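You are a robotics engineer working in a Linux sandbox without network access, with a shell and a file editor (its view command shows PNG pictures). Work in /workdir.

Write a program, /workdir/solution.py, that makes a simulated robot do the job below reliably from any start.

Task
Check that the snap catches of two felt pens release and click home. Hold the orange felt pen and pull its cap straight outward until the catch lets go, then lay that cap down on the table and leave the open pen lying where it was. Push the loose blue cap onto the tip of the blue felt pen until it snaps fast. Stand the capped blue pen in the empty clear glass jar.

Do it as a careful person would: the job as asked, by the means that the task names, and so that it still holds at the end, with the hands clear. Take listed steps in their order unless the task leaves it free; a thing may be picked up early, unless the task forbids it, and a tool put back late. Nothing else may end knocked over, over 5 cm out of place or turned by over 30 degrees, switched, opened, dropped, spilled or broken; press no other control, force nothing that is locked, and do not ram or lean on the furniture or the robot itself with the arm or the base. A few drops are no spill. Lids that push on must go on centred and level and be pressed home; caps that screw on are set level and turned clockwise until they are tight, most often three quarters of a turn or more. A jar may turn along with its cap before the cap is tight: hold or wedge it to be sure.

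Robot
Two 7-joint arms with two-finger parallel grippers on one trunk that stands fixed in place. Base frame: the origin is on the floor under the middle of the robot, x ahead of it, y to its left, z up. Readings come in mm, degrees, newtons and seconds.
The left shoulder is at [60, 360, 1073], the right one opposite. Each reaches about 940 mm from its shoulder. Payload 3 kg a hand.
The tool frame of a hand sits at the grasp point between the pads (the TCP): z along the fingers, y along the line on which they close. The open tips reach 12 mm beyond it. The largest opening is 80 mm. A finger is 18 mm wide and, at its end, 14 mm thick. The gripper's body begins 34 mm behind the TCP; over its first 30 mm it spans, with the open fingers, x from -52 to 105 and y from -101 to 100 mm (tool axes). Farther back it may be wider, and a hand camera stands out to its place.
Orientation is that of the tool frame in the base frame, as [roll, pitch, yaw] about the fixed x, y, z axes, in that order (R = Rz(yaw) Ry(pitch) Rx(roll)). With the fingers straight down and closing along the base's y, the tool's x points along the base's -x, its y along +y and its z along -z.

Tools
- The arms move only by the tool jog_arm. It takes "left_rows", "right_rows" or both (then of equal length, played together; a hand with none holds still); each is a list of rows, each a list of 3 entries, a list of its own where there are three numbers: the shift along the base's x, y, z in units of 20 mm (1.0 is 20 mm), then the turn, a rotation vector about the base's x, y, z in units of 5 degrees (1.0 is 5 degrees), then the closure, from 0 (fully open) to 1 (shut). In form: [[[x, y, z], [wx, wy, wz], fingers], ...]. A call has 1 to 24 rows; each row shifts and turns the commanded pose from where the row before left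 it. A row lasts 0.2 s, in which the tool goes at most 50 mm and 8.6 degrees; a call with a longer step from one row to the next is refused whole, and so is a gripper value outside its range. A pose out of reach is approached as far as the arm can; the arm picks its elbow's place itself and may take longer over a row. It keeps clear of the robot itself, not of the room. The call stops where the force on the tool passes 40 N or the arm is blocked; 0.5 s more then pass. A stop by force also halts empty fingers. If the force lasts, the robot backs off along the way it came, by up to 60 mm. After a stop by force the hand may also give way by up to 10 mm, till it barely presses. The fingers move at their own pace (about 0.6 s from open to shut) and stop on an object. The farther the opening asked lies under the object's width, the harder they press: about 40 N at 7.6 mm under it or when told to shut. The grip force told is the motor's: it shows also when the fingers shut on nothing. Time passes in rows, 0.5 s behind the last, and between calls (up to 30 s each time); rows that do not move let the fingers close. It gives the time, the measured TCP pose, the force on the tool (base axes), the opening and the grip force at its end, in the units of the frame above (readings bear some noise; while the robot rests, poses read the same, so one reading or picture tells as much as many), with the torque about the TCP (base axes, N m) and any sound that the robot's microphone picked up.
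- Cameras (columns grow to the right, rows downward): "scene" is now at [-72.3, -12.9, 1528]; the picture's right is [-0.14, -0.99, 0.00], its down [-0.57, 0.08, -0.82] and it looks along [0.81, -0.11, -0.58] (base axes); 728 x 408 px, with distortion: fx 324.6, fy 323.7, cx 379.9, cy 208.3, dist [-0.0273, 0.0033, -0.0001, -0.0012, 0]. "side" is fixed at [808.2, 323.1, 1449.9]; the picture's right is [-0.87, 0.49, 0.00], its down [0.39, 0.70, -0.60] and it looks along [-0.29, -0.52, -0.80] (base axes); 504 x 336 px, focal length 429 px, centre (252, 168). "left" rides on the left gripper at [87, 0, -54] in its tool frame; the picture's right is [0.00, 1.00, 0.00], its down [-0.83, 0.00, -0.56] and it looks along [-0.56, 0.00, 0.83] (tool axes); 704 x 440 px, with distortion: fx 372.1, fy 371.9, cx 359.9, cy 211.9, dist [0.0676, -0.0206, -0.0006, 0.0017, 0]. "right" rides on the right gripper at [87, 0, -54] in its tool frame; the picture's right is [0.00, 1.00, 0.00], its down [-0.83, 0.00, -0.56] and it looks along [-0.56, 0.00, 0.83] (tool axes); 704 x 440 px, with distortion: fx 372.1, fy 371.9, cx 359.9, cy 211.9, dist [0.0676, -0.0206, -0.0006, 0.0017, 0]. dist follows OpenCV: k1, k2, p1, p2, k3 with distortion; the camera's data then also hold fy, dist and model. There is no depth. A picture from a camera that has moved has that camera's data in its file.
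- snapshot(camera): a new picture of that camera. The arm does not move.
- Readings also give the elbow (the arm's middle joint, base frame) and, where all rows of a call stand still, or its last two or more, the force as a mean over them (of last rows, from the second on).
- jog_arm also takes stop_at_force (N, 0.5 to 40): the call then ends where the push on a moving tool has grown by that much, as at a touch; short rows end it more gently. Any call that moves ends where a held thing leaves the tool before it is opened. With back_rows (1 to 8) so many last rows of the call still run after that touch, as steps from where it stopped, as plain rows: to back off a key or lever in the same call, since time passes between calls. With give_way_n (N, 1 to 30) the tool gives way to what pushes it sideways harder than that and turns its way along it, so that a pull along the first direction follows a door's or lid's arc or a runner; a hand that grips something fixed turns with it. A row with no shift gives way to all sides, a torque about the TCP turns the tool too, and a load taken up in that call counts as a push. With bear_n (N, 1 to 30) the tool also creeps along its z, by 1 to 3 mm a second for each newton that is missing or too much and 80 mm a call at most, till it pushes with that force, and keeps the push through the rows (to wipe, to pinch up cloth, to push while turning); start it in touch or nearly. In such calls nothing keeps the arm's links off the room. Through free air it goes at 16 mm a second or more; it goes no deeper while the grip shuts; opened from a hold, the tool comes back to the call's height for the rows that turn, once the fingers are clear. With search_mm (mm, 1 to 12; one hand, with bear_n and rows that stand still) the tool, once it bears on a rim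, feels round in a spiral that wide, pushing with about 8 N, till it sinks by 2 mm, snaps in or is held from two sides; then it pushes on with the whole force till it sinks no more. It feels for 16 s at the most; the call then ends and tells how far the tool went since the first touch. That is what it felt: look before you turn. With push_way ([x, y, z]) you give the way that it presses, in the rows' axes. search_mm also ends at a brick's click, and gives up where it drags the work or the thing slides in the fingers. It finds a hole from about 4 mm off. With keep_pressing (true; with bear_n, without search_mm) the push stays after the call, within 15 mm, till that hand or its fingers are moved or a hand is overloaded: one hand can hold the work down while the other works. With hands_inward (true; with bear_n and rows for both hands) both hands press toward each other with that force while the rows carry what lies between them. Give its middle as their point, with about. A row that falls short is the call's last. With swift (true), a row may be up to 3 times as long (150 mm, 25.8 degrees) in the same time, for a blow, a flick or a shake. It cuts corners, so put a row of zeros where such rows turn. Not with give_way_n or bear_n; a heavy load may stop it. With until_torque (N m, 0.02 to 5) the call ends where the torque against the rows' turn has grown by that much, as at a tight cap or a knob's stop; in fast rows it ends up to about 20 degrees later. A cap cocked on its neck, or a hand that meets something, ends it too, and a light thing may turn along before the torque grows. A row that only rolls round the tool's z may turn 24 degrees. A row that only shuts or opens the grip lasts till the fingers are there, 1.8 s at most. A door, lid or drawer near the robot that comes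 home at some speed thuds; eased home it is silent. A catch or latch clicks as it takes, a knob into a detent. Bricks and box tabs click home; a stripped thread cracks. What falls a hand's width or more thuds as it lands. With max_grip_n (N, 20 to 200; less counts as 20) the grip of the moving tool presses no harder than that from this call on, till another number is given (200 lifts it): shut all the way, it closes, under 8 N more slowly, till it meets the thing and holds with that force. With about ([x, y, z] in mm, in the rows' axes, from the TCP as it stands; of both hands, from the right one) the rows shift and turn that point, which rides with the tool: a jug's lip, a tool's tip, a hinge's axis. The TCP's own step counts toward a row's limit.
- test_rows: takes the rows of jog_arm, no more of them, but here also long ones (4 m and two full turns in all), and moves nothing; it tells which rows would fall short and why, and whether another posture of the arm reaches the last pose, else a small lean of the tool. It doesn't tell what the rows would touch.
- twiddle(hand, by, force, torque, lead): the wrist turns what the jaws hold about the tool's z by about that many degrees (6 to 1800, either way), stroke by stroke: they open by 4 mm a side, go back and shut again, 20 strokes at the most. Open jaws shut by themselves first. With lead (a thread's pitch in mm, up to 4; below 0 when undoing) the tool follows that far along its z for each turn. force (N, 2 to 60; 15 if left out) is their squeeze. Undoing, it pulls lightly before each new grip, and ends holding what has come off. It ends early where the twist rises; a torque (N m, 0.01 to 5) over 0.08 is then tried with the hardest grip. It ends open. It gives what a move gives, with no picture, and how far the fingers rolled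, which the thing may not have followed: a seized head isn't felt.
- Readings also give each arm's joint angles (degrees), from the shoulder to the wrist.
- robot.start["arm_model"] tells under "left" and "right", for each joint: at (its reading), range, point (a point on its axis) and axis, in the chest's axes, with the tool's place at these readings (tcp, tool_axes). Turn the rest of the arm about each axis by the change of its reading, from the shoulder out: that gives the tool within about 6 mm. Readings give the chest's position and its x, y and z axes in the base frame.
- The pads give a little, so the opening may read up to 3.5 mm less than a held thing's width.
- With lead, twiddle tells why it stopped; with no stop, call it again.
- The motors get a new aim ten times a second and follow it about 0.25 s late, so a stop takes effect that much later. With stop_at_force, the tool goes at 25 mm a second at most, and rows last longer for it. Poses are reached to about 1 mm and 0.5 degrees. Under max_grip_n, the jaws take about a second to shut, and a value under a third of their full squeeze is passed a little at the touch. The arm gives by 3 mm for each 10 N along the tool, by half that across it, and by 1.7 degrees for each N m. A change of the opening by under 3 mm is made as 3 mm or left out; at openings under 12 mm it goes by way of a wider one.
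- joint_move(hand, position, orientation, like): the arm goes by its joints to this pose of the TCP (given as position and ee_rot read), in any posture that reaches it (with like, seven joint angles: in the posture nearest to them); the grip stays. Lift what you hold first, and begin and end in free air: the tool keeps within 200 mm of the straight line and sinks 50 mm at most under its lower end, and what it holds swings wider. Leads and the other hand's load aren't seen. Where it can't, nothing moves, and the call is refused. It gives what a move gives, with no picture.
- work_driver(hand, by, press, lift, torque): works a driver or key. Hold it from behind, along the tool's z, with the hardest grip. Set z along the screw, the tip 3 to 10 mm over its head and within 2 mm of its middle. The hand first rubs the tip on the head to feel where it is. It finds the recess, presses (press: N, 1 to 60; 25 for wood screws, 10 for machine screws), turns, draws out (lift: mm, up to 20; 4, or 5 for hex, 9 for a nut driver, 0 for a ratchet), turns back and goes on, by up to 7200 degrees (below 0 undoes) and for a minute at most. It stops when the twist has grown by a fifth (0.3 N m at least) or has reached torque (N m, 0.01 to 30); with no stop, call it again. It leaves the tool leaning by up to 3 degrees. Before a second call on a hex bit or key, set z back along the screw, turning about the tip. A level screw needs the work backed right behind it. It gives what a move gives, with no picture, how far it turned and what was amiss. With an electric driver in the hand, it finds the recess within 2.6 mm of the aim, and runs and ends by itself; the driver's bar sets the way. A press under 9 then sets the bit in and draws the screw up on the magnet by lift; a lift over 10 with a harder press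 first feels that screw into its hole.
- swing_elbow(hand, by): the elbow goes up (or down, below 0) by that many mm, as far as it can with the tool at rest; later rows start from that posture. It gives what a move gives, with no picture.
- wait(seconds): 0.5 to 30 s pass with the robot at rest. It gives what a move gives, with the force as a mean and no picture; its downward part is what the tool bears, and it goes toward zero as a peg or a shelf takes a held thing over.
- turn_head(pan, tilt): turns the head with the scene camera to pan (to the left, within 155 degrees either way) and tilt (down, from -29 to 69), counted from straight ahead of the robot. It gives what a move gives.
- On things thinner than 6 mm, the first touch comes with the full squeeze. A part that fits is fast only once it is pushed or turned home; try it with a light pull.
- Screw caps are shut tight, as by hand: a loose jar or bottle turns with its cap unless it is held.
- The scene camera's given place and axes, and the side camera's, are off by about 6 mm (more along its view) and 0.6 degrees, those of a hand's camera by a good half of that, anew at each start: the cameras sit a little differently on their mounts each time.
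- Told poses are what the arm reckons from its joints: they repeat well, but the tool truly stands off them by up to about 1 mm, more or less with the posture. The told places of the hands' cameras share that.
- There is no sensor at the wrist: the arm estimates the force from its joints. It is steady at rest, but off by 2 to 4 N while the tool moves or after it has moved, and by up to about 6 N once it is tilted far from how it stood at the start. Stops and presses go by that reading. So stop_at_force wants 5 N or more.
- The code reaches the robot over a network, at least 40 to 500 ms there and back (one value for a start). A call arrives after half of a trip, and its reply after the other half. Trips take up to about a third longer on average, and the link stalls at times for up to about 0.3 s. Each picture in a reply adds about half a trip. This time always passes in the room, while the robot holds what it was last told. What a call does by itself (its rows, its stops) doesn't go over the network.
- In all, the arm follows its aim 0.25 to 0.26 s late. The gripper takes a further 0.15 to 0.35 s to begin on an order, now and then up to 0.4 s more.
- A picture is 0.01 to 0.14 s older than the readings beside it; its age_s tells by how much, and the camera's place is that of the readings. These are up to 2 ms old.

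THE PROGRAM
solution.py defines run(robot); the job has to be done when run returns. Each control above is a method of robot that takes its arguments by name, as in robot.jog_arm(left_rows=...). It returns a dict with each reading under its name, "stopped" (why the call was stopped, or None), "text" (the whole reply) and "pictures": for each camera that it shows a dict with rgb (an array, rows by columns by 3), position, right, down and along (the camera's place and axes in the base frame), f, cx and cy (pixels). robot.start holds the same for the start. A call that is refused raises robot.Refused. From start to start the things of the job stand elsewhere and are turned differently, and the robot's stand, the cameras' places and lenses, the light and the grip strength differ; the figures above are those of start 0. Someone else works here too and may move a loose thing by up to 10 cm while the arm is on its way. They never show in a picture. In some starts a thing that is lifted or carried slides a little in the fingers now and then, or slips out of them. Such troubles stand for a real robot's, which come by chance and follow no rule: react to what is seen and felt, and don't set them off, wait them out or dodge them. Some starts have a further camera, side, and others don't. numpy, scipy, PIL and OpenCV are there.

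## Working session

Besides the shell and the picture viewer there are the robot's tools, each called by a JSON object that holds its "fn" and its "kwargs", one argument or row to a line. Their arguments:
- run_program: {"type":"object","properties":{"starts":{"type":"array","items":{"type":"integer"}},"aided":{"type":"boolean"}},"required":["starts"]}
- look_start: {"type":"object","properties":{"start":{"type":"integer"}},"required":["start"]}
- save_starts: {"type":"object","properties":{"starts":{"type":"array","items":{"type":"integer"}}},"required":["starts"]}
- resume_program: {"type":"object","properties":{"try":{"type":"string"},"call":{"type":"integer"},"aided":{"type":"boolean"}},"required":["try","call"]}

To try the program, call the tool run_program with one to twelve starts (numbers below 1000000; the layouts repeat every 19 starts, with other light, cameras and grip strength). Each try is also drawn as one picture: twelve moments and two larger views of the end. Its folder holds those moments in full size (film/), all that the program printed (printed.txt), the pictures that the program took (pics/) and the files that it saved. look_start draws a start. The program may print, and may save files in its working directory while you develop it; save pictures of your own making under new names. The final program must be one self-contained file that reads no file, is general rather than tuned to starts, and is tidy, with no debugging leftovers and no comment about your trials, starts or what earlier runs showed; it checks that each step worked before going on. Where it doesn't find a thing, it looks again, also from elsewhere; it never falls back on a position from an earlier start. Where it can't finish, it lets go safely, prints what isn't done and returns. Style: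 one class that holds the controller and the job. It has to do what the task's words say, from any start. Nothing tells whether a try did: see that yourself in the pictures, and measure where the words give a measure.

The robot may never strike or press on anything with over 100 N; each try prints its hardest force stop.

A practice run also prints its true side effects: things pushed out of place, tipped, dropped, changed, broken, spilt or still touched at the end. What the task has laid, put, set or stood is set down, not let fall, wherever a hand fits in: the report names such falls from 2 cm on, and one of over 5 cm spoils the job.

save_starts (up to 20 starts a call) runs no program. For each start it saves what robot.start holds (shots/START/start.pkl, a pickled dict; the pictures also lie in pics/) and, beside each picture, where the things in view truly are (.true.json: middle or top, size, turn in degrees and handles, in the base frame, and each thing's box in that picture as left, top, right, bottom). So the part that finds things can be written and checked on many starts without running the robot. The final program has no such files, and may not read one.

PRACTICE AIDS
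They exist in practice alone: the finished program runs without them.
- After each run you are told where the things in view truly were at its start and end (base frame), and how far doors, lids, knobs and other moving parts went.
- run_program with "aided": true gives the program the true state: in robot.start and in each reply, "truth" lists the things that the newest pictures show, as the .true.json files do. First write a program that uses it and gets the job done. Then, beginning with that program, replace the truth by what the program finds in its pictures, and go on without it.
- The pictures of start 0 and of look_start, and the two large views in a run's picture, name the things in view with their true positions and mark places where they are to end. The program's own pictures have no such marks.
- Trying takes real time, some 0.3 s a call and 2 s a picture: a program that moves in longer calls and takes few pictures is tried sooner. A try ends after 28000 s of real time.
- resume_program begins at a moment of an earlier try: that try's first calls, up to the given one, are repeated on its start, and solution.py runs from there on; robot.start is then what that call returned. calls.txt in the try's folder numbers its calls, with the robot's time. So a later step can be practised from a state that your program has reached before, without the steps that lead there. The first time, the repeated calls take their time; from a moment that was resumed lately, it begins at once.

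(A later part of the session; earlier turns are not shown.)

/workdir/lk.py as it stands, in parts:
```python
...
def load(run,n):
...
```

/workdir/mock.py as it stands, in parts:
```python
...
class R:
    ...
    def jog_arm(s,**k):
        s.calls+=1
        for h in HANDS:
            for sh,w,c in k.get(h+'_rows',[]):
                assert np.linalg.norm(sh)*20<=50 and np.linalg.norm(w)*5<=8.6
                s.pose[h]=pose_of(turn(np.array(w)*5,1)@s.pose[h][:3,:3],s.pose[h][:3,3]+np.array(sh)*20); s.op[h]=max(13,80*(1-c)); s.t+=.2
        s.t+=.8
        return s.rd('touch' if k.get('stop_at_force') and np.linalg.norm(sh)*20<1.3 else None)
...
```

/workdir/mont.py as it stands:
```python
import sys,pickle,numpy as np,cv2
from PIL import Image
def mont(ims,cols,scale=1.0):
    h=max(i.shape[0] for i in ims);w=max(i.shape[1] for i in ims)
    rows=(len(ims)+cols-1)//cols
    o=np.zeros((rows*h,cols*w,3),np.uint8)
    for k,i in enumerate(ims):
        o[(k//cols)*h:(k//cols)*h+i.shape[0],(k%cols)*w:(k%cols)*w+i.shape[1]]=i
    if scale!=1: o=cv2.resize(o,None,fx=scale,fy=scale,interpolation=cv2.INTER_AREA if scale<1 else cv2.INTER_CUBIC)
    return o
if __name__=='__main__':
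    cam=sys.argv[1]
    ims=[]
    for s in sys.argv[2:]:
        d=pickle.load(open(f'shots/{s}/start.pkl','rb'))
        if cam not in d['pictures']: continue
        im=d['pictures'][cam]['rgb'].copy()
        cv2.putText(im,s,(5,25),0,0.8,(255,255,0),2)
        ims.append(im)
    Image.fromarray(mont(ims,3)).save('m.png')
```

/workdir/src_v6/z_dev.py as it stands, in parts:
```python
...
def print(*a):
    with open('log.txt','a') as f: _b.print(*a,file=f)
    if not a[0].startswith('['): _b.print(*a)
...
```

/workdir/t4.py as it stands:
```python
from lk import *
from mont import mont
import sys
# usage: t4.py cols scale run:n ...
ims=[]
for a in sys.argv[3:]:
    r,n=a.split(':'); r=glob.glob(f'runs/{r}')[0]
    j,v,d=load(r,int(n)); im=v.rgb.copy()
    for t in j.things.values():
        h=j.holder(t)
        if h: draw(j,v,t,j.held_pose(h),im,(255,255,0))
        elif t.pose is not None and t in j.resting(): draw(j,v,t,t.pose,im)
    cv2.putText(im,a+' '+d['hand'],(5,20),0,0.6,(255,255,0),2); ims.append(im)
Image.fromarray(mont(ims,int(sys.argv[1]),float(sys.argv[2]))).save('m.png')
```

View /workdir/runs/023_start10/film.png

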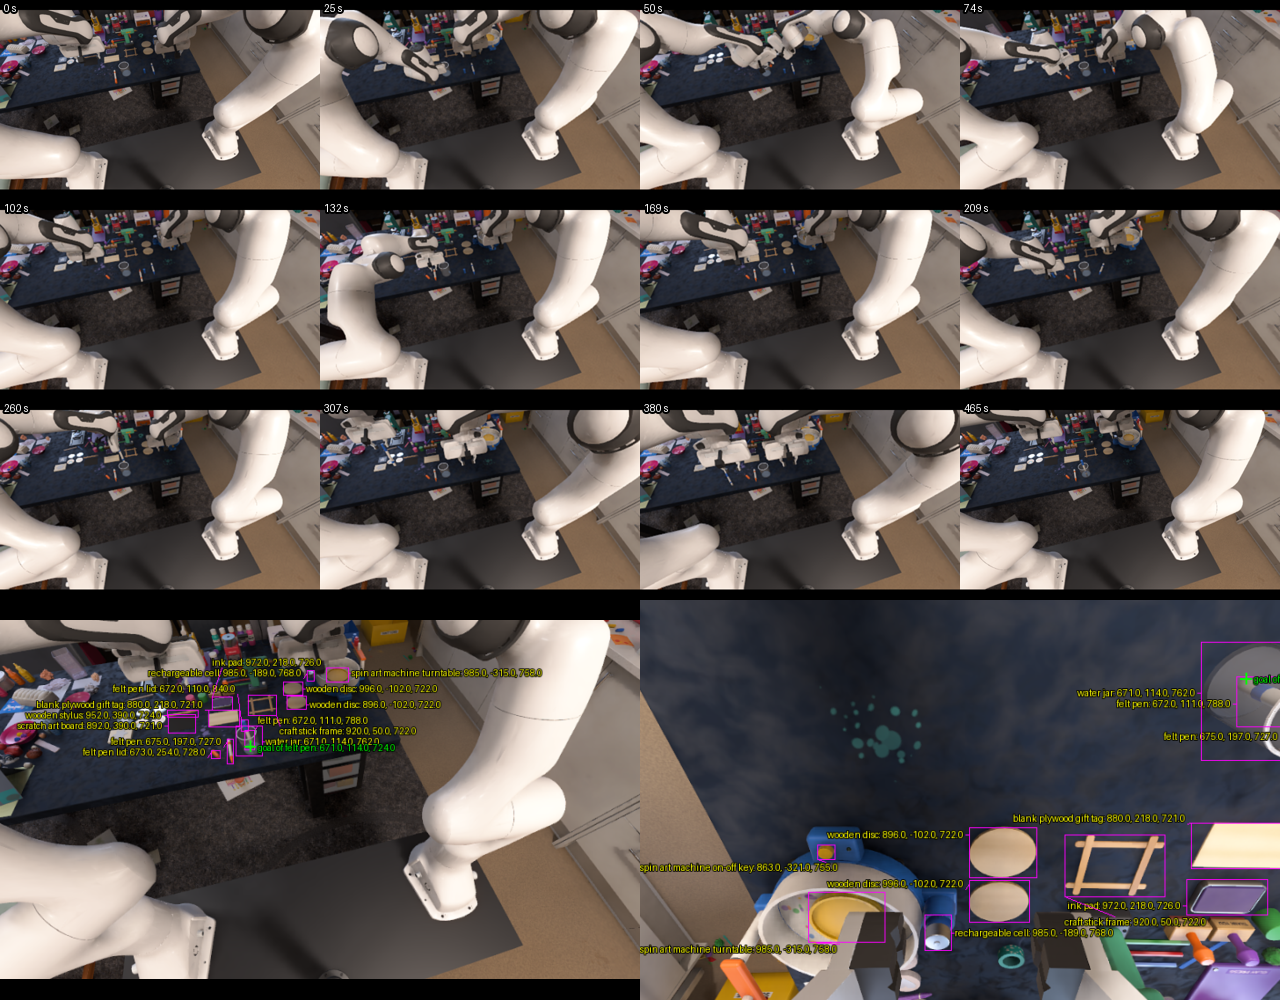

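```bash
cd /workdir && python3 t4.py 2 0.95 023_start10:192 023_start10:200 023_start10:203 023_start10:206 023_start10:212 023_start10:218 && sed -n 140,165p runs/023_start10/log.txt | cut -c1-300
```

```text
[ 246.5 #177 cpu   31]    shift 4.7 [1.3, -0.7, 0.0] [-0.1, -0.6, -2.4]
[ 246.5 #177 cpu   31]    let go right [663.4   5.5 808.2] [-0.1, -0.6, -2.4] 
[ 249.5 #179 cpu   31] >> stand_in_jar
[ 249.5 #180 cpu   32]    inspect left blue pen sup 0.96 change [-0.8  0.1  0.8 -0.3  2.2 -0. ] at [661.   25.2 821.1] ax [-0.2   0.63  0.75]
[ 254.1 #182 cpu   32]    travel right to a free place cost 0.0 (min 0.0) [ 667. -186.  901.] z [-0.01  0.01 -1.  ] x [-1.    0.    0.01] d 546 bend 80 q7 16 q [ -3  28  20 108 -13  46  24]
[ 260.6 #185 cpu   32]    travel left to set the blue pen down cost 0.0 (min 0.0) [679. 106. 961.] z [-0.01 -0.02 -1.  ] x [ 0.17  0.98 -0.02] d 590 bend 85 q7 -78 q [-15  36  45  96 -27  60 -62]
[ 260.6 #186 cpu   32]    inspect left blue pen sup 0.92 change [ 0.2 -0.  -0.2  0.  -0.1 -0. ] at [678.8 103.2 899.6] ax [-0.  0.  1.]
[ 260.6 #186 cpu   32]    there True jar at [681.1 112.4 766.3] ax [-0.  0.  1.] table 720.8
[ 262.8 #188 cpu   33]    inspect left blue pen sup 0.93 change [ 0.1 -0.  -0.1  0.  -0.  -0. ] at [681.1 113.1 885.9] ax [-0. -0.  1.]
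[ 262.8 #188 cpu   33]    there True jar at [681.3 113.2 767.5] ax [-0.  0.  1.] table 720.8
[ 265.6 #190 cpu   33]    inspect left blue pen sup 0.92 change [ 0.1  0.  -0.1  0.  -0.1  0. ] at [681.5 112.8 853.5] ax [0.   0.01 1.  ]
[ 265.6 #190 cpu   33]    there True jar at [681.4 113.5 767.2] ax [-0.  0.  1.] table 720.8
[ 268.8 #192 cpu   34]    inspect left blue pen sup 0.82 change [ 0.1 -0.  -0.1 -0.  -0.   0. ] at [681.4 112.6 812.9] ax [-0. -0.  1.]
[ 268.8 #192 cpu   34]    there True jar at [681.5 112.9 766.4] ax [-0.  0.  1.] table 720.8
[ 270.8 #193 cpu   34] >> lower left
[ 271.6 #195 cpu   34]    stopped stopped in row 13 (left hand): the force on the tool changed by as much as was asked; the commanded pose now lies on the row's line, as far along as the tool got heard None
[ 275.0 #195 cpu   34]    let go left [682.7 113.9 850.8] [-0.6, -2.1, 0.2] [682.2 112.7 820.2]
[ 277.7 #197 cpu   34] >> check_result
[ 277.7 #197 cpu   34] >> survey
[ 281.5 #199 cpu   34]    travel left to a free place cost 0.0 (min 0.0) [558. 182. 978.] z [-0.    0.01 -1.  ] x [-1. -0.  0.] d 455 bend 90 q7 20 q [-15   4  35 129  -4  48  22]
[ 284.5 #202 cpu   34]    travel right to a free place cost 0.0 (min 0.0) [566. -83. 969.] z [ 0.  0. -1.] x [-1. -0. -0.] d 499 bend 87 q7 29 q [  3  13  26 119  -8  49  34]
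[ 284.5 #203 cpu   35]    detect orange pen 0.9 at [674.7 197.1 727.1] ax [-1.   -0.06  0.  ]
[ 284.5 #203 cpu   35]    detect orange cap 1.0 at [670.3 252.8 730.4] ax [ 0.87  0.49 -0.  ]
[ 284.5 #203 cpu   35]    in jar False at [681.5 112.9 791.7] ax [-0.  0.  1.]
[ 284.5 #203 cpu   36]    detect blue pen 0.0 
[ 289.2 #205 cpu   36]    travel right to a free place cost 0.0 (min 0.0) [ 674. -142. 1025.] z [ 0.  0. -1.] x [-1. -0. -0.] d 585 bend 91 q7 19 q [ 0 22 22 98 -9 62 25]
```

View /workdir/m.png

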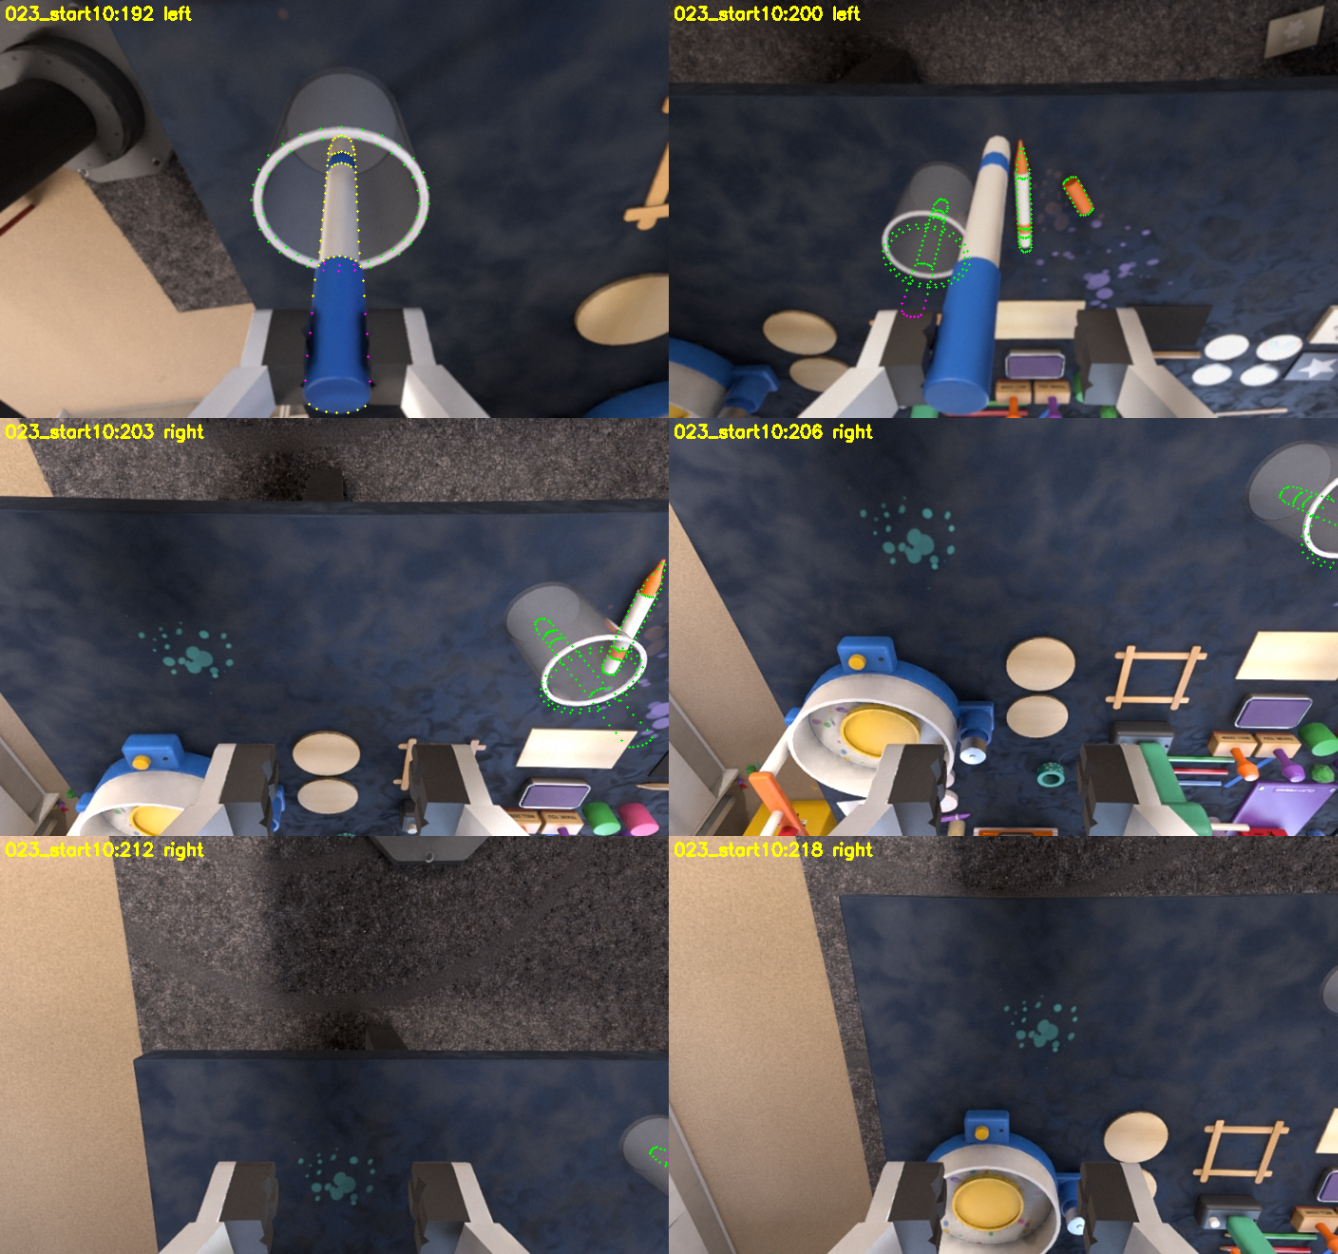

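```bash
cd /workdir && cat > zoomstuck.py <<'E'
from lk import *
from mont import mont
ims=[]
for n in (180,186,192,200,209,215,221,227,232,241,247,253,259,264,273,279,285,291,296):
    j,v,d=load('runs/023_start10',n)
    if d['hand']!='left': continue
    im=cv2.resize(v.rgb[240:440,220:500],None,fx=1.6,fy=1.6,interpolation=cv2.INTER_CUBIC).copy()
    cv2.putText(im,str(n),(5,20),0,0.6,(255,255,0),2); ims.append(im)
print(len(ims))
Image.fromarray(mont(ims[:15],3,1.0)).save('m.png')
E
python3 zoomstuck.py; sed -n 190,200p runs/023_start10/calls.txt; cat src/z_dev.py | head -70; cat build.sh
```

```text
16
190 265.7 s snapshot
191 268.8 s jog_arm
192 269.0 s snapshot
193 270.8 s jog_arm
194 271.6 s jog_arm
195 275.0 s jog_arm
196 276.2 s jog_arm
197 277.7 s jog_arm
198 277.9 s test_rows
199 281.5 s jog_arm
200 281.7 s snapshot


# ---- development diagnostics
import time as _time, pickle as _pickle, traceback as _tb
_T0=_time.process_time()
import builtins as _b
def print(*a):
    with open('log.txt','a') as f: _b.print(*a,file=f)
    if not a[0].startswith('['): _b.print(*a)
def _say(self,*a): print(f"[{self.reading['clock']:6.1f} #{getattr(self,'ncall',0)} cpu{_time.process_time()-_T0:5.0f}]",*a)
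def _wrap(name,after=None,before=None):
    f=getattr(PenJob,name)
    def g(self,*a,**k):
        if before: before(self,*a,**k)
        r=f(self,*a,**k)
        if after: after(self,r,*a,**k)
        return r
    setattr(PenJob,name,g)
def _nm(a): return [x.name if hasattr(x,'name') else x for x in a if isinstance(x,(str,SimpleNamespace)) and not hasattr(x,'rays')]
for _n in ('find_table','survey','pick','put_down','hand_over','regrip','unload','check_result','give_up','pull_cap_off','push_cap_on','stand_in_jar','meet','recover','lower','disentangle'):
    _wrap(_n,before=lambda self,*a,_n=_n,**k:_say(self,'>>',_n,*_nm(a)))
def _truth(self,thing,pose):
    T=getattr(self,'truth',None)
    c=carry(pose,{'jar':JAR_HEIGHT/2,'cap':19.5}.get(thing.shape,-31.7)*UP)[0]
    s=f"at {c.round(1)} ax {pose[:3,2].round(2)}"
    if T:
        L=[t for t in T if ('felt' in t['name'] or 'jar' in t['name']) and 'centre' in t]
        if thing.shape=='jar':
            L=[t for t in T if 'top' in t]
            if L: s+=f" err {(pose[:3,3]-np.array(L[0]['top'])+[0,0,4]).round(1)}"
        elif L:
            t=min(L,key=lambda t:np.linalg.norm(np.array(t['centre'])-c)); s+=f" err {(c-t['centre']).round(1)} ({t['name']} tilt {t.get('tilt')} own {np.degrees(np.arccos(pose[2,2])):.1f})"
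    return s
def _look(self,hand):
    o=self.robot.snapshot(camera=hand); self.truth=o.get('truth'); self.ncall=getattr(self,'ncall',0)+1
    v=self.view_of(hand,o['pictures'][hand])
    _pickle.dump(dict(hand=hand,pic={k:x for k,x in o['pictures'][hand].items() if k!='rgb'},reading={k:x for k,x in self.reading.items() if k not in('pictures','truth')},
      state={k:getattr(self,k) for k in('pose','mount','load','table','middle','home','things')},truth=self.truth),open(f'look{self.ncall:03d}.pkl','wb'))
    return v
PenJob.look=_look
def _cmd(self,r,control,**k):
    self.ncall=getattr(self,'ncall',0)+1
    if r.get('stopped') or r.get('heard'): _say(self,'   stopped',r.get('stopped'),'heard',r.get('heard'))
    if 'left_position' not in r and 'every row' not in r['text']: _say(self,'   test',list(k),r['text'][:260].replace('\n',' '))
_wrap('command',_cmd)
_wrap('is_there',lambda self,r,v,t:_say(self,'   there',r,t.name,_truth(self,t,t.pose),'table',round(self.table,1)))
_wrap('detect',lambda self,r,v,t,*a:_say(self,'   detect',t.name,round(r[0],2),_truth(self,t,r[1]) if r[1] is not None else ''))
def _il(self,r,h,v=None):
    t=self.load[h]; g=leg(np.linalg.inv(self._h0),np.linalg.inv(t.hold))
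    _say(self,'   inspect',h,t.name,f'sup {r:.2f} change',g.round(1),_truth(self,t,self.held_pose(h)))
_wrap('inspect_load',_il,lambda self,h,v=None:setattr(self,'_h0',self.load[h].hold))
_wrap('sight',lambda self,r,h,v:_say(self,'   sight',h,leg(self.held_pose(OTHER[h]),r).round(1),_truth(self,self.load[OTHER[h]],r)))
def _tr(self,r,h,paths,costs,purpose):
    w=self.wrist(h,self.pose[h]); z=self.pose[h][:3,2]
    _say(self,'   travel',h,purpose,f'cost {costs[r]:.1f} (min {costs.min():.1f})',self.pose[h][:3,3].round(),'z',z.round(2),'x',self.pose[h][:3,0].round(2),f'd {w[0]:.0f} bend {w[1]:.0f} q7 {w[2]-45:.0f}','q',np.round(self.reading[h+'_joint angles']).astype(int))
_wrap('travel',_tr)
_wrap('seize',lambda self,r,h,t,p:_say(self,'   seized',h,self.opening(h),self.reading[h+'_gripper_force'],'off',leg(p,self.pose[h]).round(1)))
def _sh(self,r,h,s,**k):
    if k.get('pace',40)<=3: _say(self,'   shift',round(np.linalg.norm(s),1),self.reading['left_contact_force'],self.reading['right_contact_force'])
_wrap('shift',_sh)
_wrap('let_go',before=lambda self,h,*a:_say(self,'   let go',h,self.pose[h][:3,3].round(1),self.reading[h+'_contact_force'],self.held_pose(h)[:3,3].round(1) if self.load[h] else ''))
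np.set_printoptions(suppress=True,linewidth=200)
SETBACKS = 7
_wrap('stands_in_jar',lambda self,r,v,t:_say(self,'   in jar',r,_truth(self,t,t.pose)))
_wrap('nudge',lambda self,r,t:_say(self,'   nudged',r),lambda self,t:_say(self,'>> nudge',t.name,_truth(self,t,t.pose)))
_wrap('is_hollow',lambda self,r,v,e:_say(self,'   mouth',r))
#!/bin/bash
cd /workdir
cat src/a_head.py src/b_init.py src/c_see.py src/d_move.py src/e_hands.py src/f_job.py > clean.py
if [ "$1" = dev ]; then cat clean.py src/z_dev.py $2 > solution.py; else cp clean.py solution.py; fi
python3 -c "import solution" && wc -l solution.py
```

View /workdir/m.png

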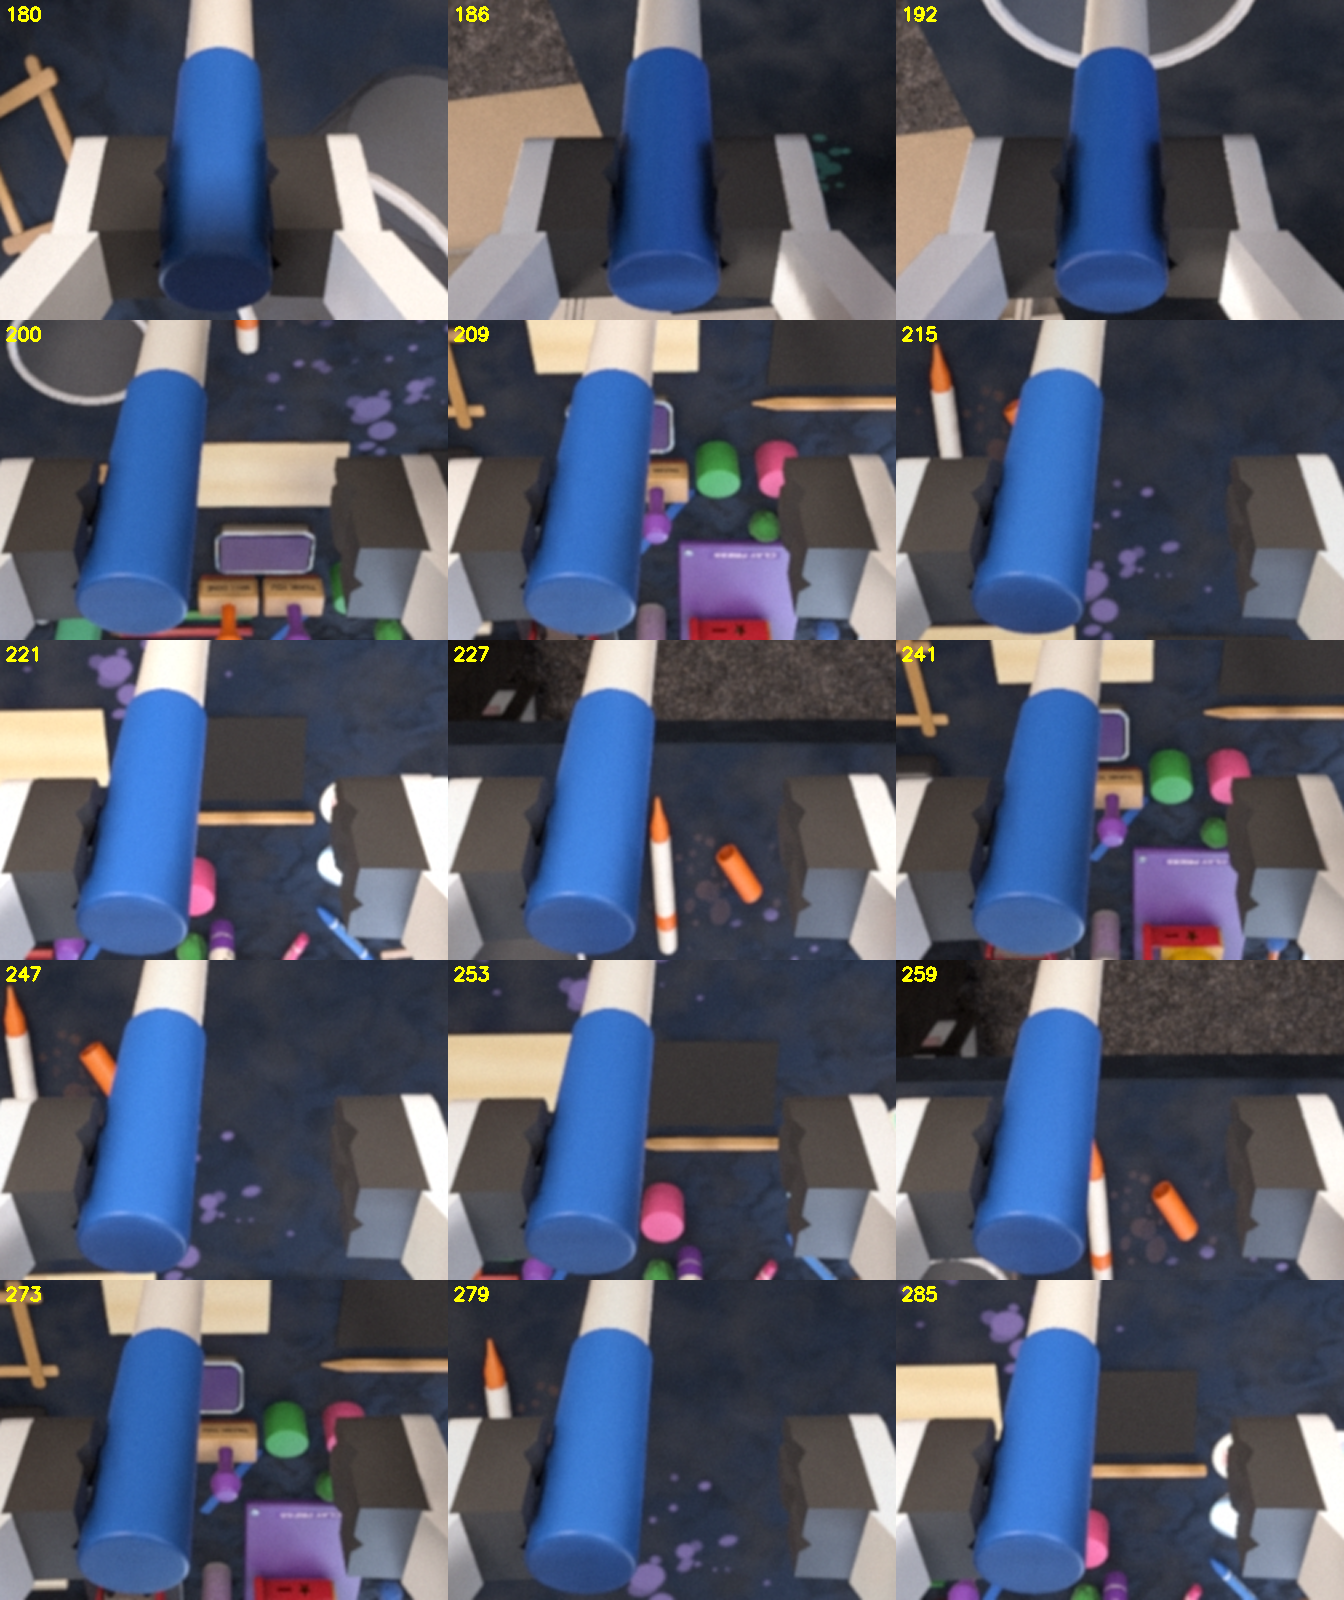

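```bash
cd /workdir && cp -r src src_v7 && cat > solution.py <<'E'
import numpy as np
def run(robot):
    op=1-38/80
    def go(d,n,c=op,**k):
        r=robot.jog_arm(left_rows=[[(np.array(d)/20/n).tolist(),[0,0,0],c]]*n,**k)
        print(d,c,r['left_position'],r['left_contact_force'],r['left_opening'],r['stopped'])
    def snap(): robot.snapshot(camera='left'); print('snap')
    print(robot.start['left_position'],robot.start['left_opening'])
    snap()
    go([0,0,-55],10); snap()
    go([0,0,-14],12,stop_at_force=7); snap()
    go([0,0,45],4); snap()
E
```

```text
(no output)
```

{"fn": "resume_program", "kwargs": {
  "try": "023_start10",
  "call": 197
}}

```text
start 10: the program ran to its end; ended at 285 s after 7 calls; force stops 0; side effects: felt pen/cap is still touched; picture: runs/024_start10/film.png
truly, at the start (base frame, mm): felt pen middle [666.0, 197.0, 727.0], turned -90.0 degrees; felt pen middle [666.0, -100.0, 727.0], turned -90.0 degrees; water jar top [681.0, 110.0, 724.0], turned -144.0 degrees; felt pen lid middle [615.0, 194.0, 728.0], turned -90.0 degrees; water jar middle [681.0, 110.0, 762.0], turned -144.0 degrees; felt pen lid middle [650.0, -30.0, 739.0], turned -90.0 degrees; spin art machine on-off key middle [863.0, -321.0, 755.0], slid to -0.0 (shut 0.0, open 4.0); blank plywood gift tag middle [880.0, 218.0, 721.0], turned -90.0 degrees; scratch art board middle [892.0, 390.0, 721.0], turned -90.0 degrees
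truly, at the end (base frame, mm): felt pen middle [675.0, 197.0, 727.0], turned -87.0 degrees; felt pen middle [673.0, 116.0, 832.0], turned -76.0 degrees; water jar top [681.0, 110.0, 724.0], turned -145.0 degrees; felt pen lid middle [672.0, 117.0, 884.0], turned 155.0 degrees; water jar middle [681.0, 110.0, 762.0], turned -145.0 degrees; felt pen lid middle [673.0, 254.0, 728.0], turned 120.0 degrees; spin art machine on-off key middle [863.0, -321.0, 755.0], slid to -0.0 (shut 0.0, open 4.0); blank plywood gift tag middle [880.0, 218.0, 721.0], turned -90.0 degrees; craft stick frame middle [920.0, 50.0, 722.0], turned -90.0 degrees; wooden disc middle [896.0, -102.0, 722.0], turned -90.0 degrees; rechargeable cell middle [985.0, -189.0, 768.0], turned -90.0 degrees; ink pad middle [972.0, 218.0, 726.0], turned -90.0 degrees; glue gun middle [1025.0, 44.0, 796.0], turned -90.0 degrees; spin art machine middle [967.0, -305.0, 769.0], turned -90.0 degrees; wooden disc middle [996.0, -102.0, 722.0], turned -90.0 degrees; scratch art board middle [892.0, 390.0, 721.0], turned -90.0 degrees
truly, parts that move: spin art machine on-off key slides from 0 (shut) to 4 (open) mm: -0 at the start, -0 to -0 on the way, -0 at the end; spin art machine turntable turns from 0 (shut) to 360 (open) degrees: 0 at the start, 0 to 0 on the way, 0 at the end; glue gun trigger slides from 0 (shut) to 8 (open) mm: -0 at the start, -0 to -0 on the way, -0 at the end; glue gun on-off key slides from 0 (shut) to 4 (open) mm: -0 at the start, -0 to -0 on the way, -0 at the end
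[683.0, 116.1, 910.2] 38.5
snap
[0, 0, -55] 0.525 [683.2, 115.6, 855.4] [-1.1, 1.0, 0.1] 38.5 None
snap
[0, 0, -14] 0.525 [683.9, 115.5, 850.3] [-0.9, -1.0, 1.0] 38.5 stopped in row 9 (left hand): the force on the tool changed by as much as was asked; the commanded pose now lies on the row's line, as far along as the tool got
snap
[0, 0, 45] 0.525 [682.9, 115.5, 894.7] [0.2, 0.8, -2.3] 38.5 None
snap
```

```bash
cd /workdir && cat > solution.py <<'E'
import numpy as np
def run(robot):
    op=1-38/80
    def go(d,n,c=op,w=(0,0,0),**k):
        r=robot.jog_arm(left_rows=[[(np.array(d)/20/n).tolist(),(np.array(w)/5/n).tolist(),c]]*n,**k)
        print(' ',d,w,round(c,2),r['left_position'],r['left_contact_force'],r['left_opening'],bool(r['stopped']))
        return r
    def test(name):
        go([0,0,25],3)
        r=robot.snapshot(camera='left')
        z=[t['centre'] for t in r['truth'] if 'lid' in t['name'] and t['centre'][2]>760]
        print(name,z)
        if z and z[0][2]<850: return True
        go([0,0,-25],5)
    go([0,0,-58],10)
    go([0,0,0],1,1.0); go([0,0,0],1)
    if test('reshut'): return
    go([0,0,-14],12,stop_at_force=15); go([0,0,5],2)
    if test('push15'): return
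    go([0,0,0],6,w=(0,0,40)); go([0,0,0],6,w=(0,0,-40))
    if test('twist'): return
    go([0,0,-14],12,stop_at_force=25); go([0,0,5],2)
    if test('push25'): return
E
```

```text
(no output)
```

{"fn": "resume_program", "kwargs": {
  "try": "023_start10",
  "call": 197,
  "aided": true
}}

```text
start 10: the program ran to its end; ended at 307 s after 21 calls; force stops 0; side effects: felt pen/cap is still touched; picture: runs/025_start10/film.png
truly, at the start (base frame, mm): felt pen middle [666.0, 197.0, 727.0], turned -90.0 degrees; felt pen middle [666.0, -100.0, 727.0], turned -90.0 degrees; water jar top [681.0, 110.0, 724.0], turned -144.0 degrees; felt pen lid middle [615.0, 194.0, 728.0], turned -90.0 degrees; water jar middle [681.0, 110.0, 762.0], turned -144.0 degrees; felt pen lid middle [650.0, -30.0, 739.0], turned -90.0 degrees; spin art machine on-off key middle [863.0, -321.0, 755.0], slid to -0.0 (shut 0.0, open 4.0); blank plywood gift tag middle [880.0, 218.0, 721.0], turned -90.0 degrees; scratch art board middle [892.0, 390.0, 721.0], turned -90.0 degrees
truly, at the end (base frame, mm): felt pen middle [675.0, 197.0, 727.0], turned -87.0 degrees; felt pen middle [674.0, 116.0, 788.0], turned -76.0 degrees; water jar top [681.0, 110.0, 724.0], turned -144.0 degrees; felt pen lid middle [673.0, 117.0, 840.0], turned 155.0 degrees; water jar middle [681.0, 110.0, 762.0], turned -144.0 degrees; felt pen lid middle [673.0, 254.0, 728.0], turned 120.0 degrees; blank plywood gift tag middle [880.0, 218.0, 721.0], turned -90.0 degrees; craft stick frame middle [920.0, 50.0, 722.0], turned -90.0 degrees; spin art machine on-off key middle [863.0, -321.0, 755.0], slid to -0.0 (shut 0.0, open 4.0); wooden disc middle [896.0, -102.0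, 722.0], turned -90.0 degrees; ink pad middle [972.0, 218.0, 726.0], turned -90.0 degrees; rechargeable cell middle [985.0, -189.0, 768.0], turned -90.0 degrees; glue gun middle [1025.0, 44.0, 796.0], turned -90.0 degrees; scratch art board middle [892.0, 390.0, 721.0], turned -90.0 degrees; spin art machine middle [967.0, -305.0, 769.0], turned -90.0 degrees; rubber stamp middle [1040.0, 186.0, 752.0], turned -90.0 degrees
truly, parts that move: spin art machine on-off key slides from 0 (shut) to 4 (open) mm: -0 at the start, -0 to -0 on the way, -0 at the end
  [0, 0, -58] (0, 0, 0) 0.53 [683.4, 115.3, 852.4] [0.9, -1.5, 1.0] 38.5 False
  [0, 0, 0] (0, 0, 0) 1.0 [683.5, 115.4, 852.6] [0.9, -1.5, 1.1] 15.6 False
  [0, 0, 0] (0, 0, 0) 0.53 [683.5, 115.4, 852.5] [0.9, -1.5, 1.0] 37.4 False
  [0, 0, 25] (0, 0, 0) 0.53 [683.4, 115.2, 878.0] [-0.3, -1.0, -1.6] 37.4 False
reshut [[673.0, 117.0, 867.0]]
  [0, 0, -25] (0, 0, 0) 0.53 [683.4, 115.2, 852.3] [0.1, 0.9, -0.2] 37.4 False
  [0, 0, -14] (0, 0, 0) 0.53 [684.3, 114.4, 850.3] [0.7, -0.7, 0.7] 37.4 True
  [0, 0, 5] (0, 0, 0) 0.53 [683.8, 115.7, 855.1] [-0.2, 0.2, -2.4] 37.4 False
  [0, 0, 25] (0, 0, 0) 0.53 [683.3, 115.3, 880.2] [-0.6, 0.9, -3.2] 37.4 False
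push15 [[673.0, 117.0, 869.0]]
  [0, 0, -25] (0, 0, 0) 0.53 [683.7, 115.2, 854.6] [1.2, 1.1, 0.1] 37.4 False
  [0, 0, 0] (0, 0, 40) 0.53 [683.9, 115.1, 855.4] [0.0, 0.6, -0.1] 37.4 False
  [0, 0, 0] (0, 0, -40) 0.53 [683.5, 115.4, 855.1] [0.3, 0.4, -1.6] 37.4 False
  [0, 0, 25] (0, 0, 0) 0.53 [683.3, 115.0, 879.3] [0.7, -0.7, -2.1] 37.4 False
twist [[673.0, 117.0, 869.0]]
  [0, 0, -25] (0, 0, 0) 0.53 [683.6, 115.3, 854.7] [0.2, 0.5, 0.4] 37.4 False
  [0, 0, -14] (0, 0, 0) 0.53 [684.7, 114.2, 850.4] [0.1, 1.0, 18.0] 37.7 False
  [0, 0, 5] (0, 0, 0) 0.53 [683.7, 114.6, 850.2] [0.2, 0.1, 9.2] 37.7 False
  [0, 0, 25] (0, 0, 0) 0.53 [683.2, 115.4, 870.0] [0.0, 0.5, -0.7] 37.4 False
push25 [[673.0, 117.0, 859.0]]
  [0, 0, -25] (0, 0, 0) 0.53 [683.9, 114.8, 850.4] [-1.1, -0.4, 9.6] 37.7 False
```

```bash
cd /workdir && python3 - <<'E'
import pickle,glob,sys
sys.path.insert(0,'.')
from lk import *
for n in (109,114,117,123,128,131,137,148,151,154,160,165,166,168,180,186,188,190,192,200):
    j,v,d=load('runs/023_start10',n)
    r=d['reading']; print(n,d['hand'],r['left_opening'],r['left_gripper_force'],r['right_opening'],r['right_gripper_force'],{h:(t.name if t else None) for h,t in j.load.items()})
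E
grep -n 'seized\|>> pick\|Setback\|Displ\|VICT\|nudge' runs/023_start10/log.txt | cut -c1-170; grep -h 'seized' runs/0[12]*/log.txt | awk '{print $(NF-8),$(NF-7)}' | head -0; python3 t4.py 2 0.7 023_start10:285 023_start10:291 023_start10:296 023_start10:299
```

```text
109 right 38.2 0.0 38.2 0.0 {'left': None, 'right': None}
114 left 38.2 0.1 38.2 0.0 {'left': None, 'right': None}
117 left 38.2 0.1 38.2 0.0 {'left': None, 'right': None}
123 left 15.6 30.7 38.2 0.1 {'left': 'blue cap', 'right': None}
128 right 15.6 31.4 38.2 0.1 {'left': 'blue cap', 'right': None}
131 right 15.6 31.3 38.2 0.0 {'left': 'blue cap', 'right': None}
137 right 15.6 31.0 12.2 30.9 {'left': 'blue cap', 'right': 'blue pen'}
148 right 15.6 30.8 38.0 0.2 {'left': 'blue cap', 'right': None}
151 right 15.6 30.8 38.0 0.0 {'left': 'blue cap', 'right': None}
154 right 15.6 30.9 38.0 0.0 {'left': 'blue cap', 'right': None}
160 right 15.6 30.6 12.5 31.3 {'left': 'blue cap', 'right': 'blue pen'}
165 right 15.6 30.1 12.5 31.4 {'left': 'blue cap', 'right': 'blue pen'}
166 left 15.6 30.1 12.5 31.4 {'left': 'blue cap', 'right': 'blue pen'}
168 left 15.6 30.8 12.5 30.8 {'left': 'blue cap', 'right': 'blue pen'}
180 left 15.6 31.1 37.4 0.0 {'left': 'blue pen', 'right': None}
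186 left 15.6 31.3 37.4 0.1 {'left': 'blue pen', 'right': None}
188 left 15.6 31.0 37.4 0.1 {'left': 'blue pen', 'right': None}
190 left 15.6 30.9 37.4 0.1 {'left': 'blue pen', 'right': None}
192 left 15.6 31.0 37.4 0.0 {'left': 'blue pen', 'right': None}
200 left 38.5 0.0 37.4 0.1 {'left': None, 'right': None}
11:[   8.4 #10 cpu    5] VICTIM blue cap
12:[   8.4 #10 cpu    5] >> pick left orange pen
17:[  21.7 #21 cpu    6]    seized left 15.1 31.3 off [ 0.1 -0.4 -0.4  0.2  0.1  0.1]
26:[  45.6 #38 cpu    9]    seized right 12.5 30.5 off [-0.3  0.3  0.5 -0.1 -0.1  0.1]
46:[  95.3 #64 cpu   14] >> pick left orange pen
52:[ 116.9 #78 cpu   15]    seized left 12.5 30.9 off [ 0.3 -0.2  0.4  0.  -0.2 -0.1]
70:Displaced blue cap [-33. -29.]
71:[ 143.4 #96 cpu   20] >> pick left blue cap
75:Setback: the blue cap is not where it was.
88:[ 162.1 #109 cpu   25] >> pick left blue cap
94:[ 178.8 #121 cpu   25]    seized left 15.6 30.9 off [-1.  -0.1  0.8 -0.2 -0.1  0.4]
96:[ 180.2 #123 cpu   26] >> pick right blue pen
102:[ 196.6 #135 cpu   26]    seized right 12.2 30.5 off [ 0.6 -0.2  1.2  0.5 -0.2 -0.1]
107:Setback: the blue pen slipped out of the right hand.
118:[ 208.7 #148 cpu   28] >> pick right blue pen
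123:[ 219.9 #158 cpu   29]    seized right 12.5 30.8 off [-0.4  0.5 -0.4  0.   0.   0.1]
182:Setback: not everything is where it belongs.
211:Setback: the blue pen was not found.
240:Setback: the blue pen was not found.
253:[ 385.5 #299 cpu   58] >> pick left blue pen
258:[ 399.9 #309 cpu   58]    seized left 12.2 30.9 off [-0.   0.5  0.1  0.3 -0.1 -0.3]
268:[ 422.8 #325 cpu   61]    seized right 15.6 31.3 off [ 0.  -0.8  0.3 -0.  -0.1 -0.2]
```

View /workdir/m.png

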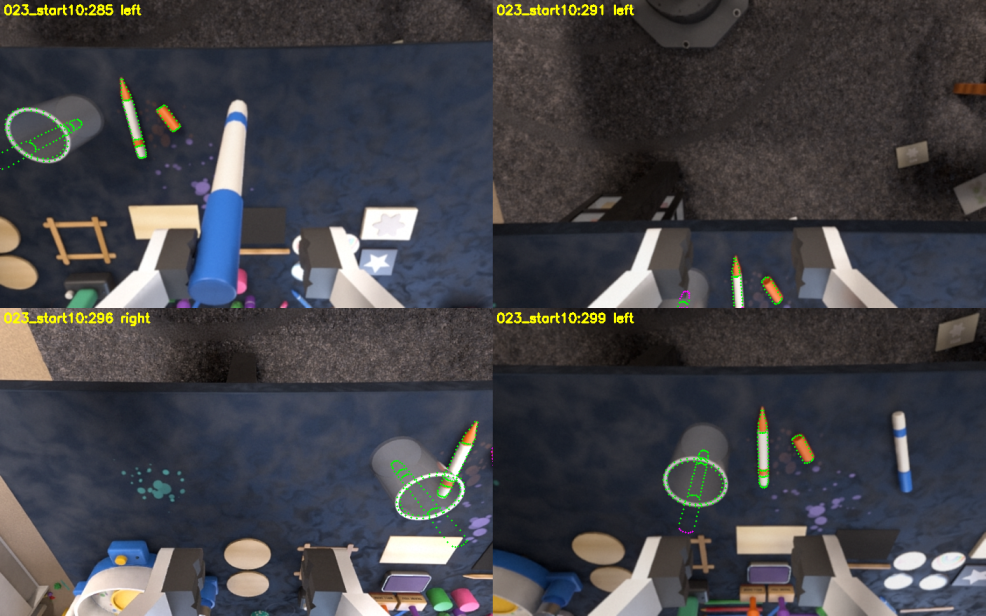

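```bash
cd /workdir && cat > solution.py <<'E'
import numpy as np
from scipy.spatial.transform import Rotation
def run(robot):
    op=1-38/80
    R=Rotation.from_euler('xyz',robot.start['left_ee_rot'],degrees=True).as_matrix()
    X,Y=R[:,0],R[:,1]
    def go(d,n,c=op,w=(0,0,0),**k):
        r=robot.jog_arm(left_rows=[[(np.array(d)/20/n).tolist(),(np.array(w)/5/n).tolist(),c]]*n,**k)
        print(' ',np.round(d),np.round(w),round(c,2),r['left_position'],r['left_contact_force'],r['left_ft_torque'],r['left_opening'],bool(r['stopped']))
        return r
    def show(name):
        r=robot.snapshot(camera='left')
        z=[(t['name'],t.get('centre'),t.get('tilt')) for t in r['truth'] if ('felt' in t['name'] or 'jar' in t['name']) and 'centre' in t and t['centre'][2]>750]
        print(name,z); return [t[1][2] for t in z if 'lid' in t[0]]
    def test(name):
        show('  before lift')
        go([0,0,35],3)
        z=show(name)
        if z and z[0]<850: return True
        go([0,0,-35],5)
    go([0,0,-58],10)
    go([0,0,-8],4)
    for s in (1,-2,1): go(Y*8*s,4)
    if test('sideways'): return
    for s in (1,-2,1): go([0,0,0],4,w=X*8*s)
    if test('rock x'): return
    for s in (1,-2,1): go([0,0,0],4,w=Y*8*s)
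    if test('rock y'): return
    go([0,0,-6],4)
    for s in (1,-2,1): go([0,0,0],4,w=X*8*s)
    if test('hard rock x'): return
E
```

```text
(no output)
```

{"fn": "resume_program", "kwargs": {
  "try": "023_start10",
  "call": 197,
  "aided": true
}}

```text
start 10: the program ran to its end; ended at 296 s after 15 calls; force stops 0; side effects: none; picture: runs/026_start10/film.png
truly, at the start (base frame, mm): felt pen middle [666.0, 197.0, 727.0], turned -90.0 degrees; felt pen middle [666.0, -100.0, 727.0], turned -90.0 degrees; water jar top [681.0, 110.0, 724.0], turned -144.0 degrees; felt pen lid middle [615.0, 194.0, 728.0], turned -90.0 degrees; water jar middle [681.0, 110.0, 762.0], turned -144.0 degrees; felt pen lid middle [650.0, -30.0, 739.0], turned -90.0 degrees; spin art machine on-off key middle [863.0, -321.0, 755.0], slid to -0.0 (shut 0.0, open 4.0); blank plywood gift tag middle [880.0, 218.0, 721.0], turned -90.0 degrees; scratch art board middle [892.0, 390.0, 721.0], turned -90.0 degrees
truly, at the end (base frame, mm): felt pen middle [675.0, 197.0, 727.0], turned -87.0 degrees; felt pen middle [672.0, 117.0, 789.0], turned -73.0 degrees; water jar top [681.0, 110.0, 724.0], turned -145.0 degrees; felt pen lid middle [673.0, 117.0, 841.0], turned 158.0 degrees; water jar middle [681.0, 110.0, 762.0], turned -145.0 degrees; felt pen lid middle [673.0, 254.0, 728.0], turned 120.0 degrees; blank plywood gift tag middle [880.0, 218.0, 721.0], turned -90.0 degrees; spin art machine on-off key middle [863.0, -321.0, 755.0], slid to -0.0 (shut 0.0, open 4.0); craft stick frame middle [920.0, 50.0, 722.0], turned -90.0 degrees; wooden disc middle [896.0, -102.0, 722.0], turned -90.0 degrees; ink pad middle [972.0, 218.0, 726.0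], turned -90.0 degrees; rechargeable cell middle [985.0, -189.0, 768.0], turned -90.0 degrees; glue gun middle [1025.0, 44.0, 796.0], turned -90.0 degrees; spin art machine middle [967.0, -305.0, 769.0], turned -90.0 degrees; scratch art board middle [892.0, 390.0, 721.0], turned -90.0 degrees; wooden disc middle [996.0, -102.0, 722.0], turned -90.0 degrees
truly, parts that move: spin art machine on-off key slides from 0 (shut) to 4 (open) mm: -0 at the start, -0 to -0 on the way, -0 at the end
  [  0   0 -58] [0 0 0] 0.53 [683.4, 115.3, 852.4] [0.9, -1.5, 1.0] [0.24, -0.01, -0.05] 38.5 False
  [ 0  0 -8] [0 0 0] 0.53 [684.6, 114.9, 850.3] [-0.7, -0.8, 10.8] [0.27, 0.11, -0.19] 38.5 False
  [ 8. -1. -0.] [0 0 0] 0.53 [691.6, 113.5, 850.7] [-4.5, -0.3, 9.7] [0.15, 0.26, 0.02] 39.0 False
  [-16.   3.   0.] [0 0 0] 0.53 [676.4, 116.2, 849.4] [0.7, 0.0, 5.9] [0.24, 0.23, -0.07] 38.7 False
  [ 8. -1. -0.] [0 0 0] 0.53 [684.5, 115.0, 850.1] [-2.3, -0.4, 8.2] [0.12, -0.09, -0.15] 38.5 False
  before lift [('felt pen', [675.0, 116.0, 788.0], 2), ('felt pen lid', [674.0, 117.0, 840.0], 2), ('water jar', [681.0, 110.0, 762.0], 0)]
  [ 0  0 35] [0 0 0] 0.53 [683.4, 115.4, 880.1] [-1.0, -0.1, -2.1] [0.18, -0.16, -0.23] 38.5 False
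sideways [('felt pen', [674.0, 116.0, 818.0], 1), ('felt pen lid', [673.0, 117.0, 869.0], 2), ('water jar', [681.0, 110.0, 762.0], 0)]
  [  0   0 -35] [0 0 0] 0.53 [685.1, 115.4, 850.4] [-2.4, 1.9, 6.7] [-0.21, -0.04, -0.05] 38.5 False
  [0 0 0] [ 1.  8. -0.] 0.53 [684.4, 115.5, 847.8] [-1.1, 1.8, 3.0] [-0.04, -0.01, -0.05] 38.7 False
  [0 0 0] [ -3. -16.   0.] 0.53 [684.0, 115.0, 851.9] [-3.7, 1.1, 12.7] [0.44, 0.3, -0.19] 38.7 False
  [0 0 0] [ 1.  8. -0.] 0.53 [684.0, 114.9, 849.4] [-3.3, 0.8, 8.0] [0.1, -0.1, 0.0] 38.7 False
  before lift [('felt pen', [680.0, 115.0, 788.0], 6), ('felt pen lid', [674.0, 117.0, 839.0], 6), ('water jar', [681.0, 110.0, 762.0], 0)]
  [ 0  0 35] [0 0 0] 0.53 [683.9, 115.8, 880.3] [0.8, -0.3, -2.9] [0.04, 0.07, -0.04] 38.5 False
rock x [('felt pen', [673.0, 117.0, 792.0], 2), ('felt pen lid', [675.0, 118.0, 844.0], 2), ('water jar', [681.0, 110.0, 762.0], 0)]
```

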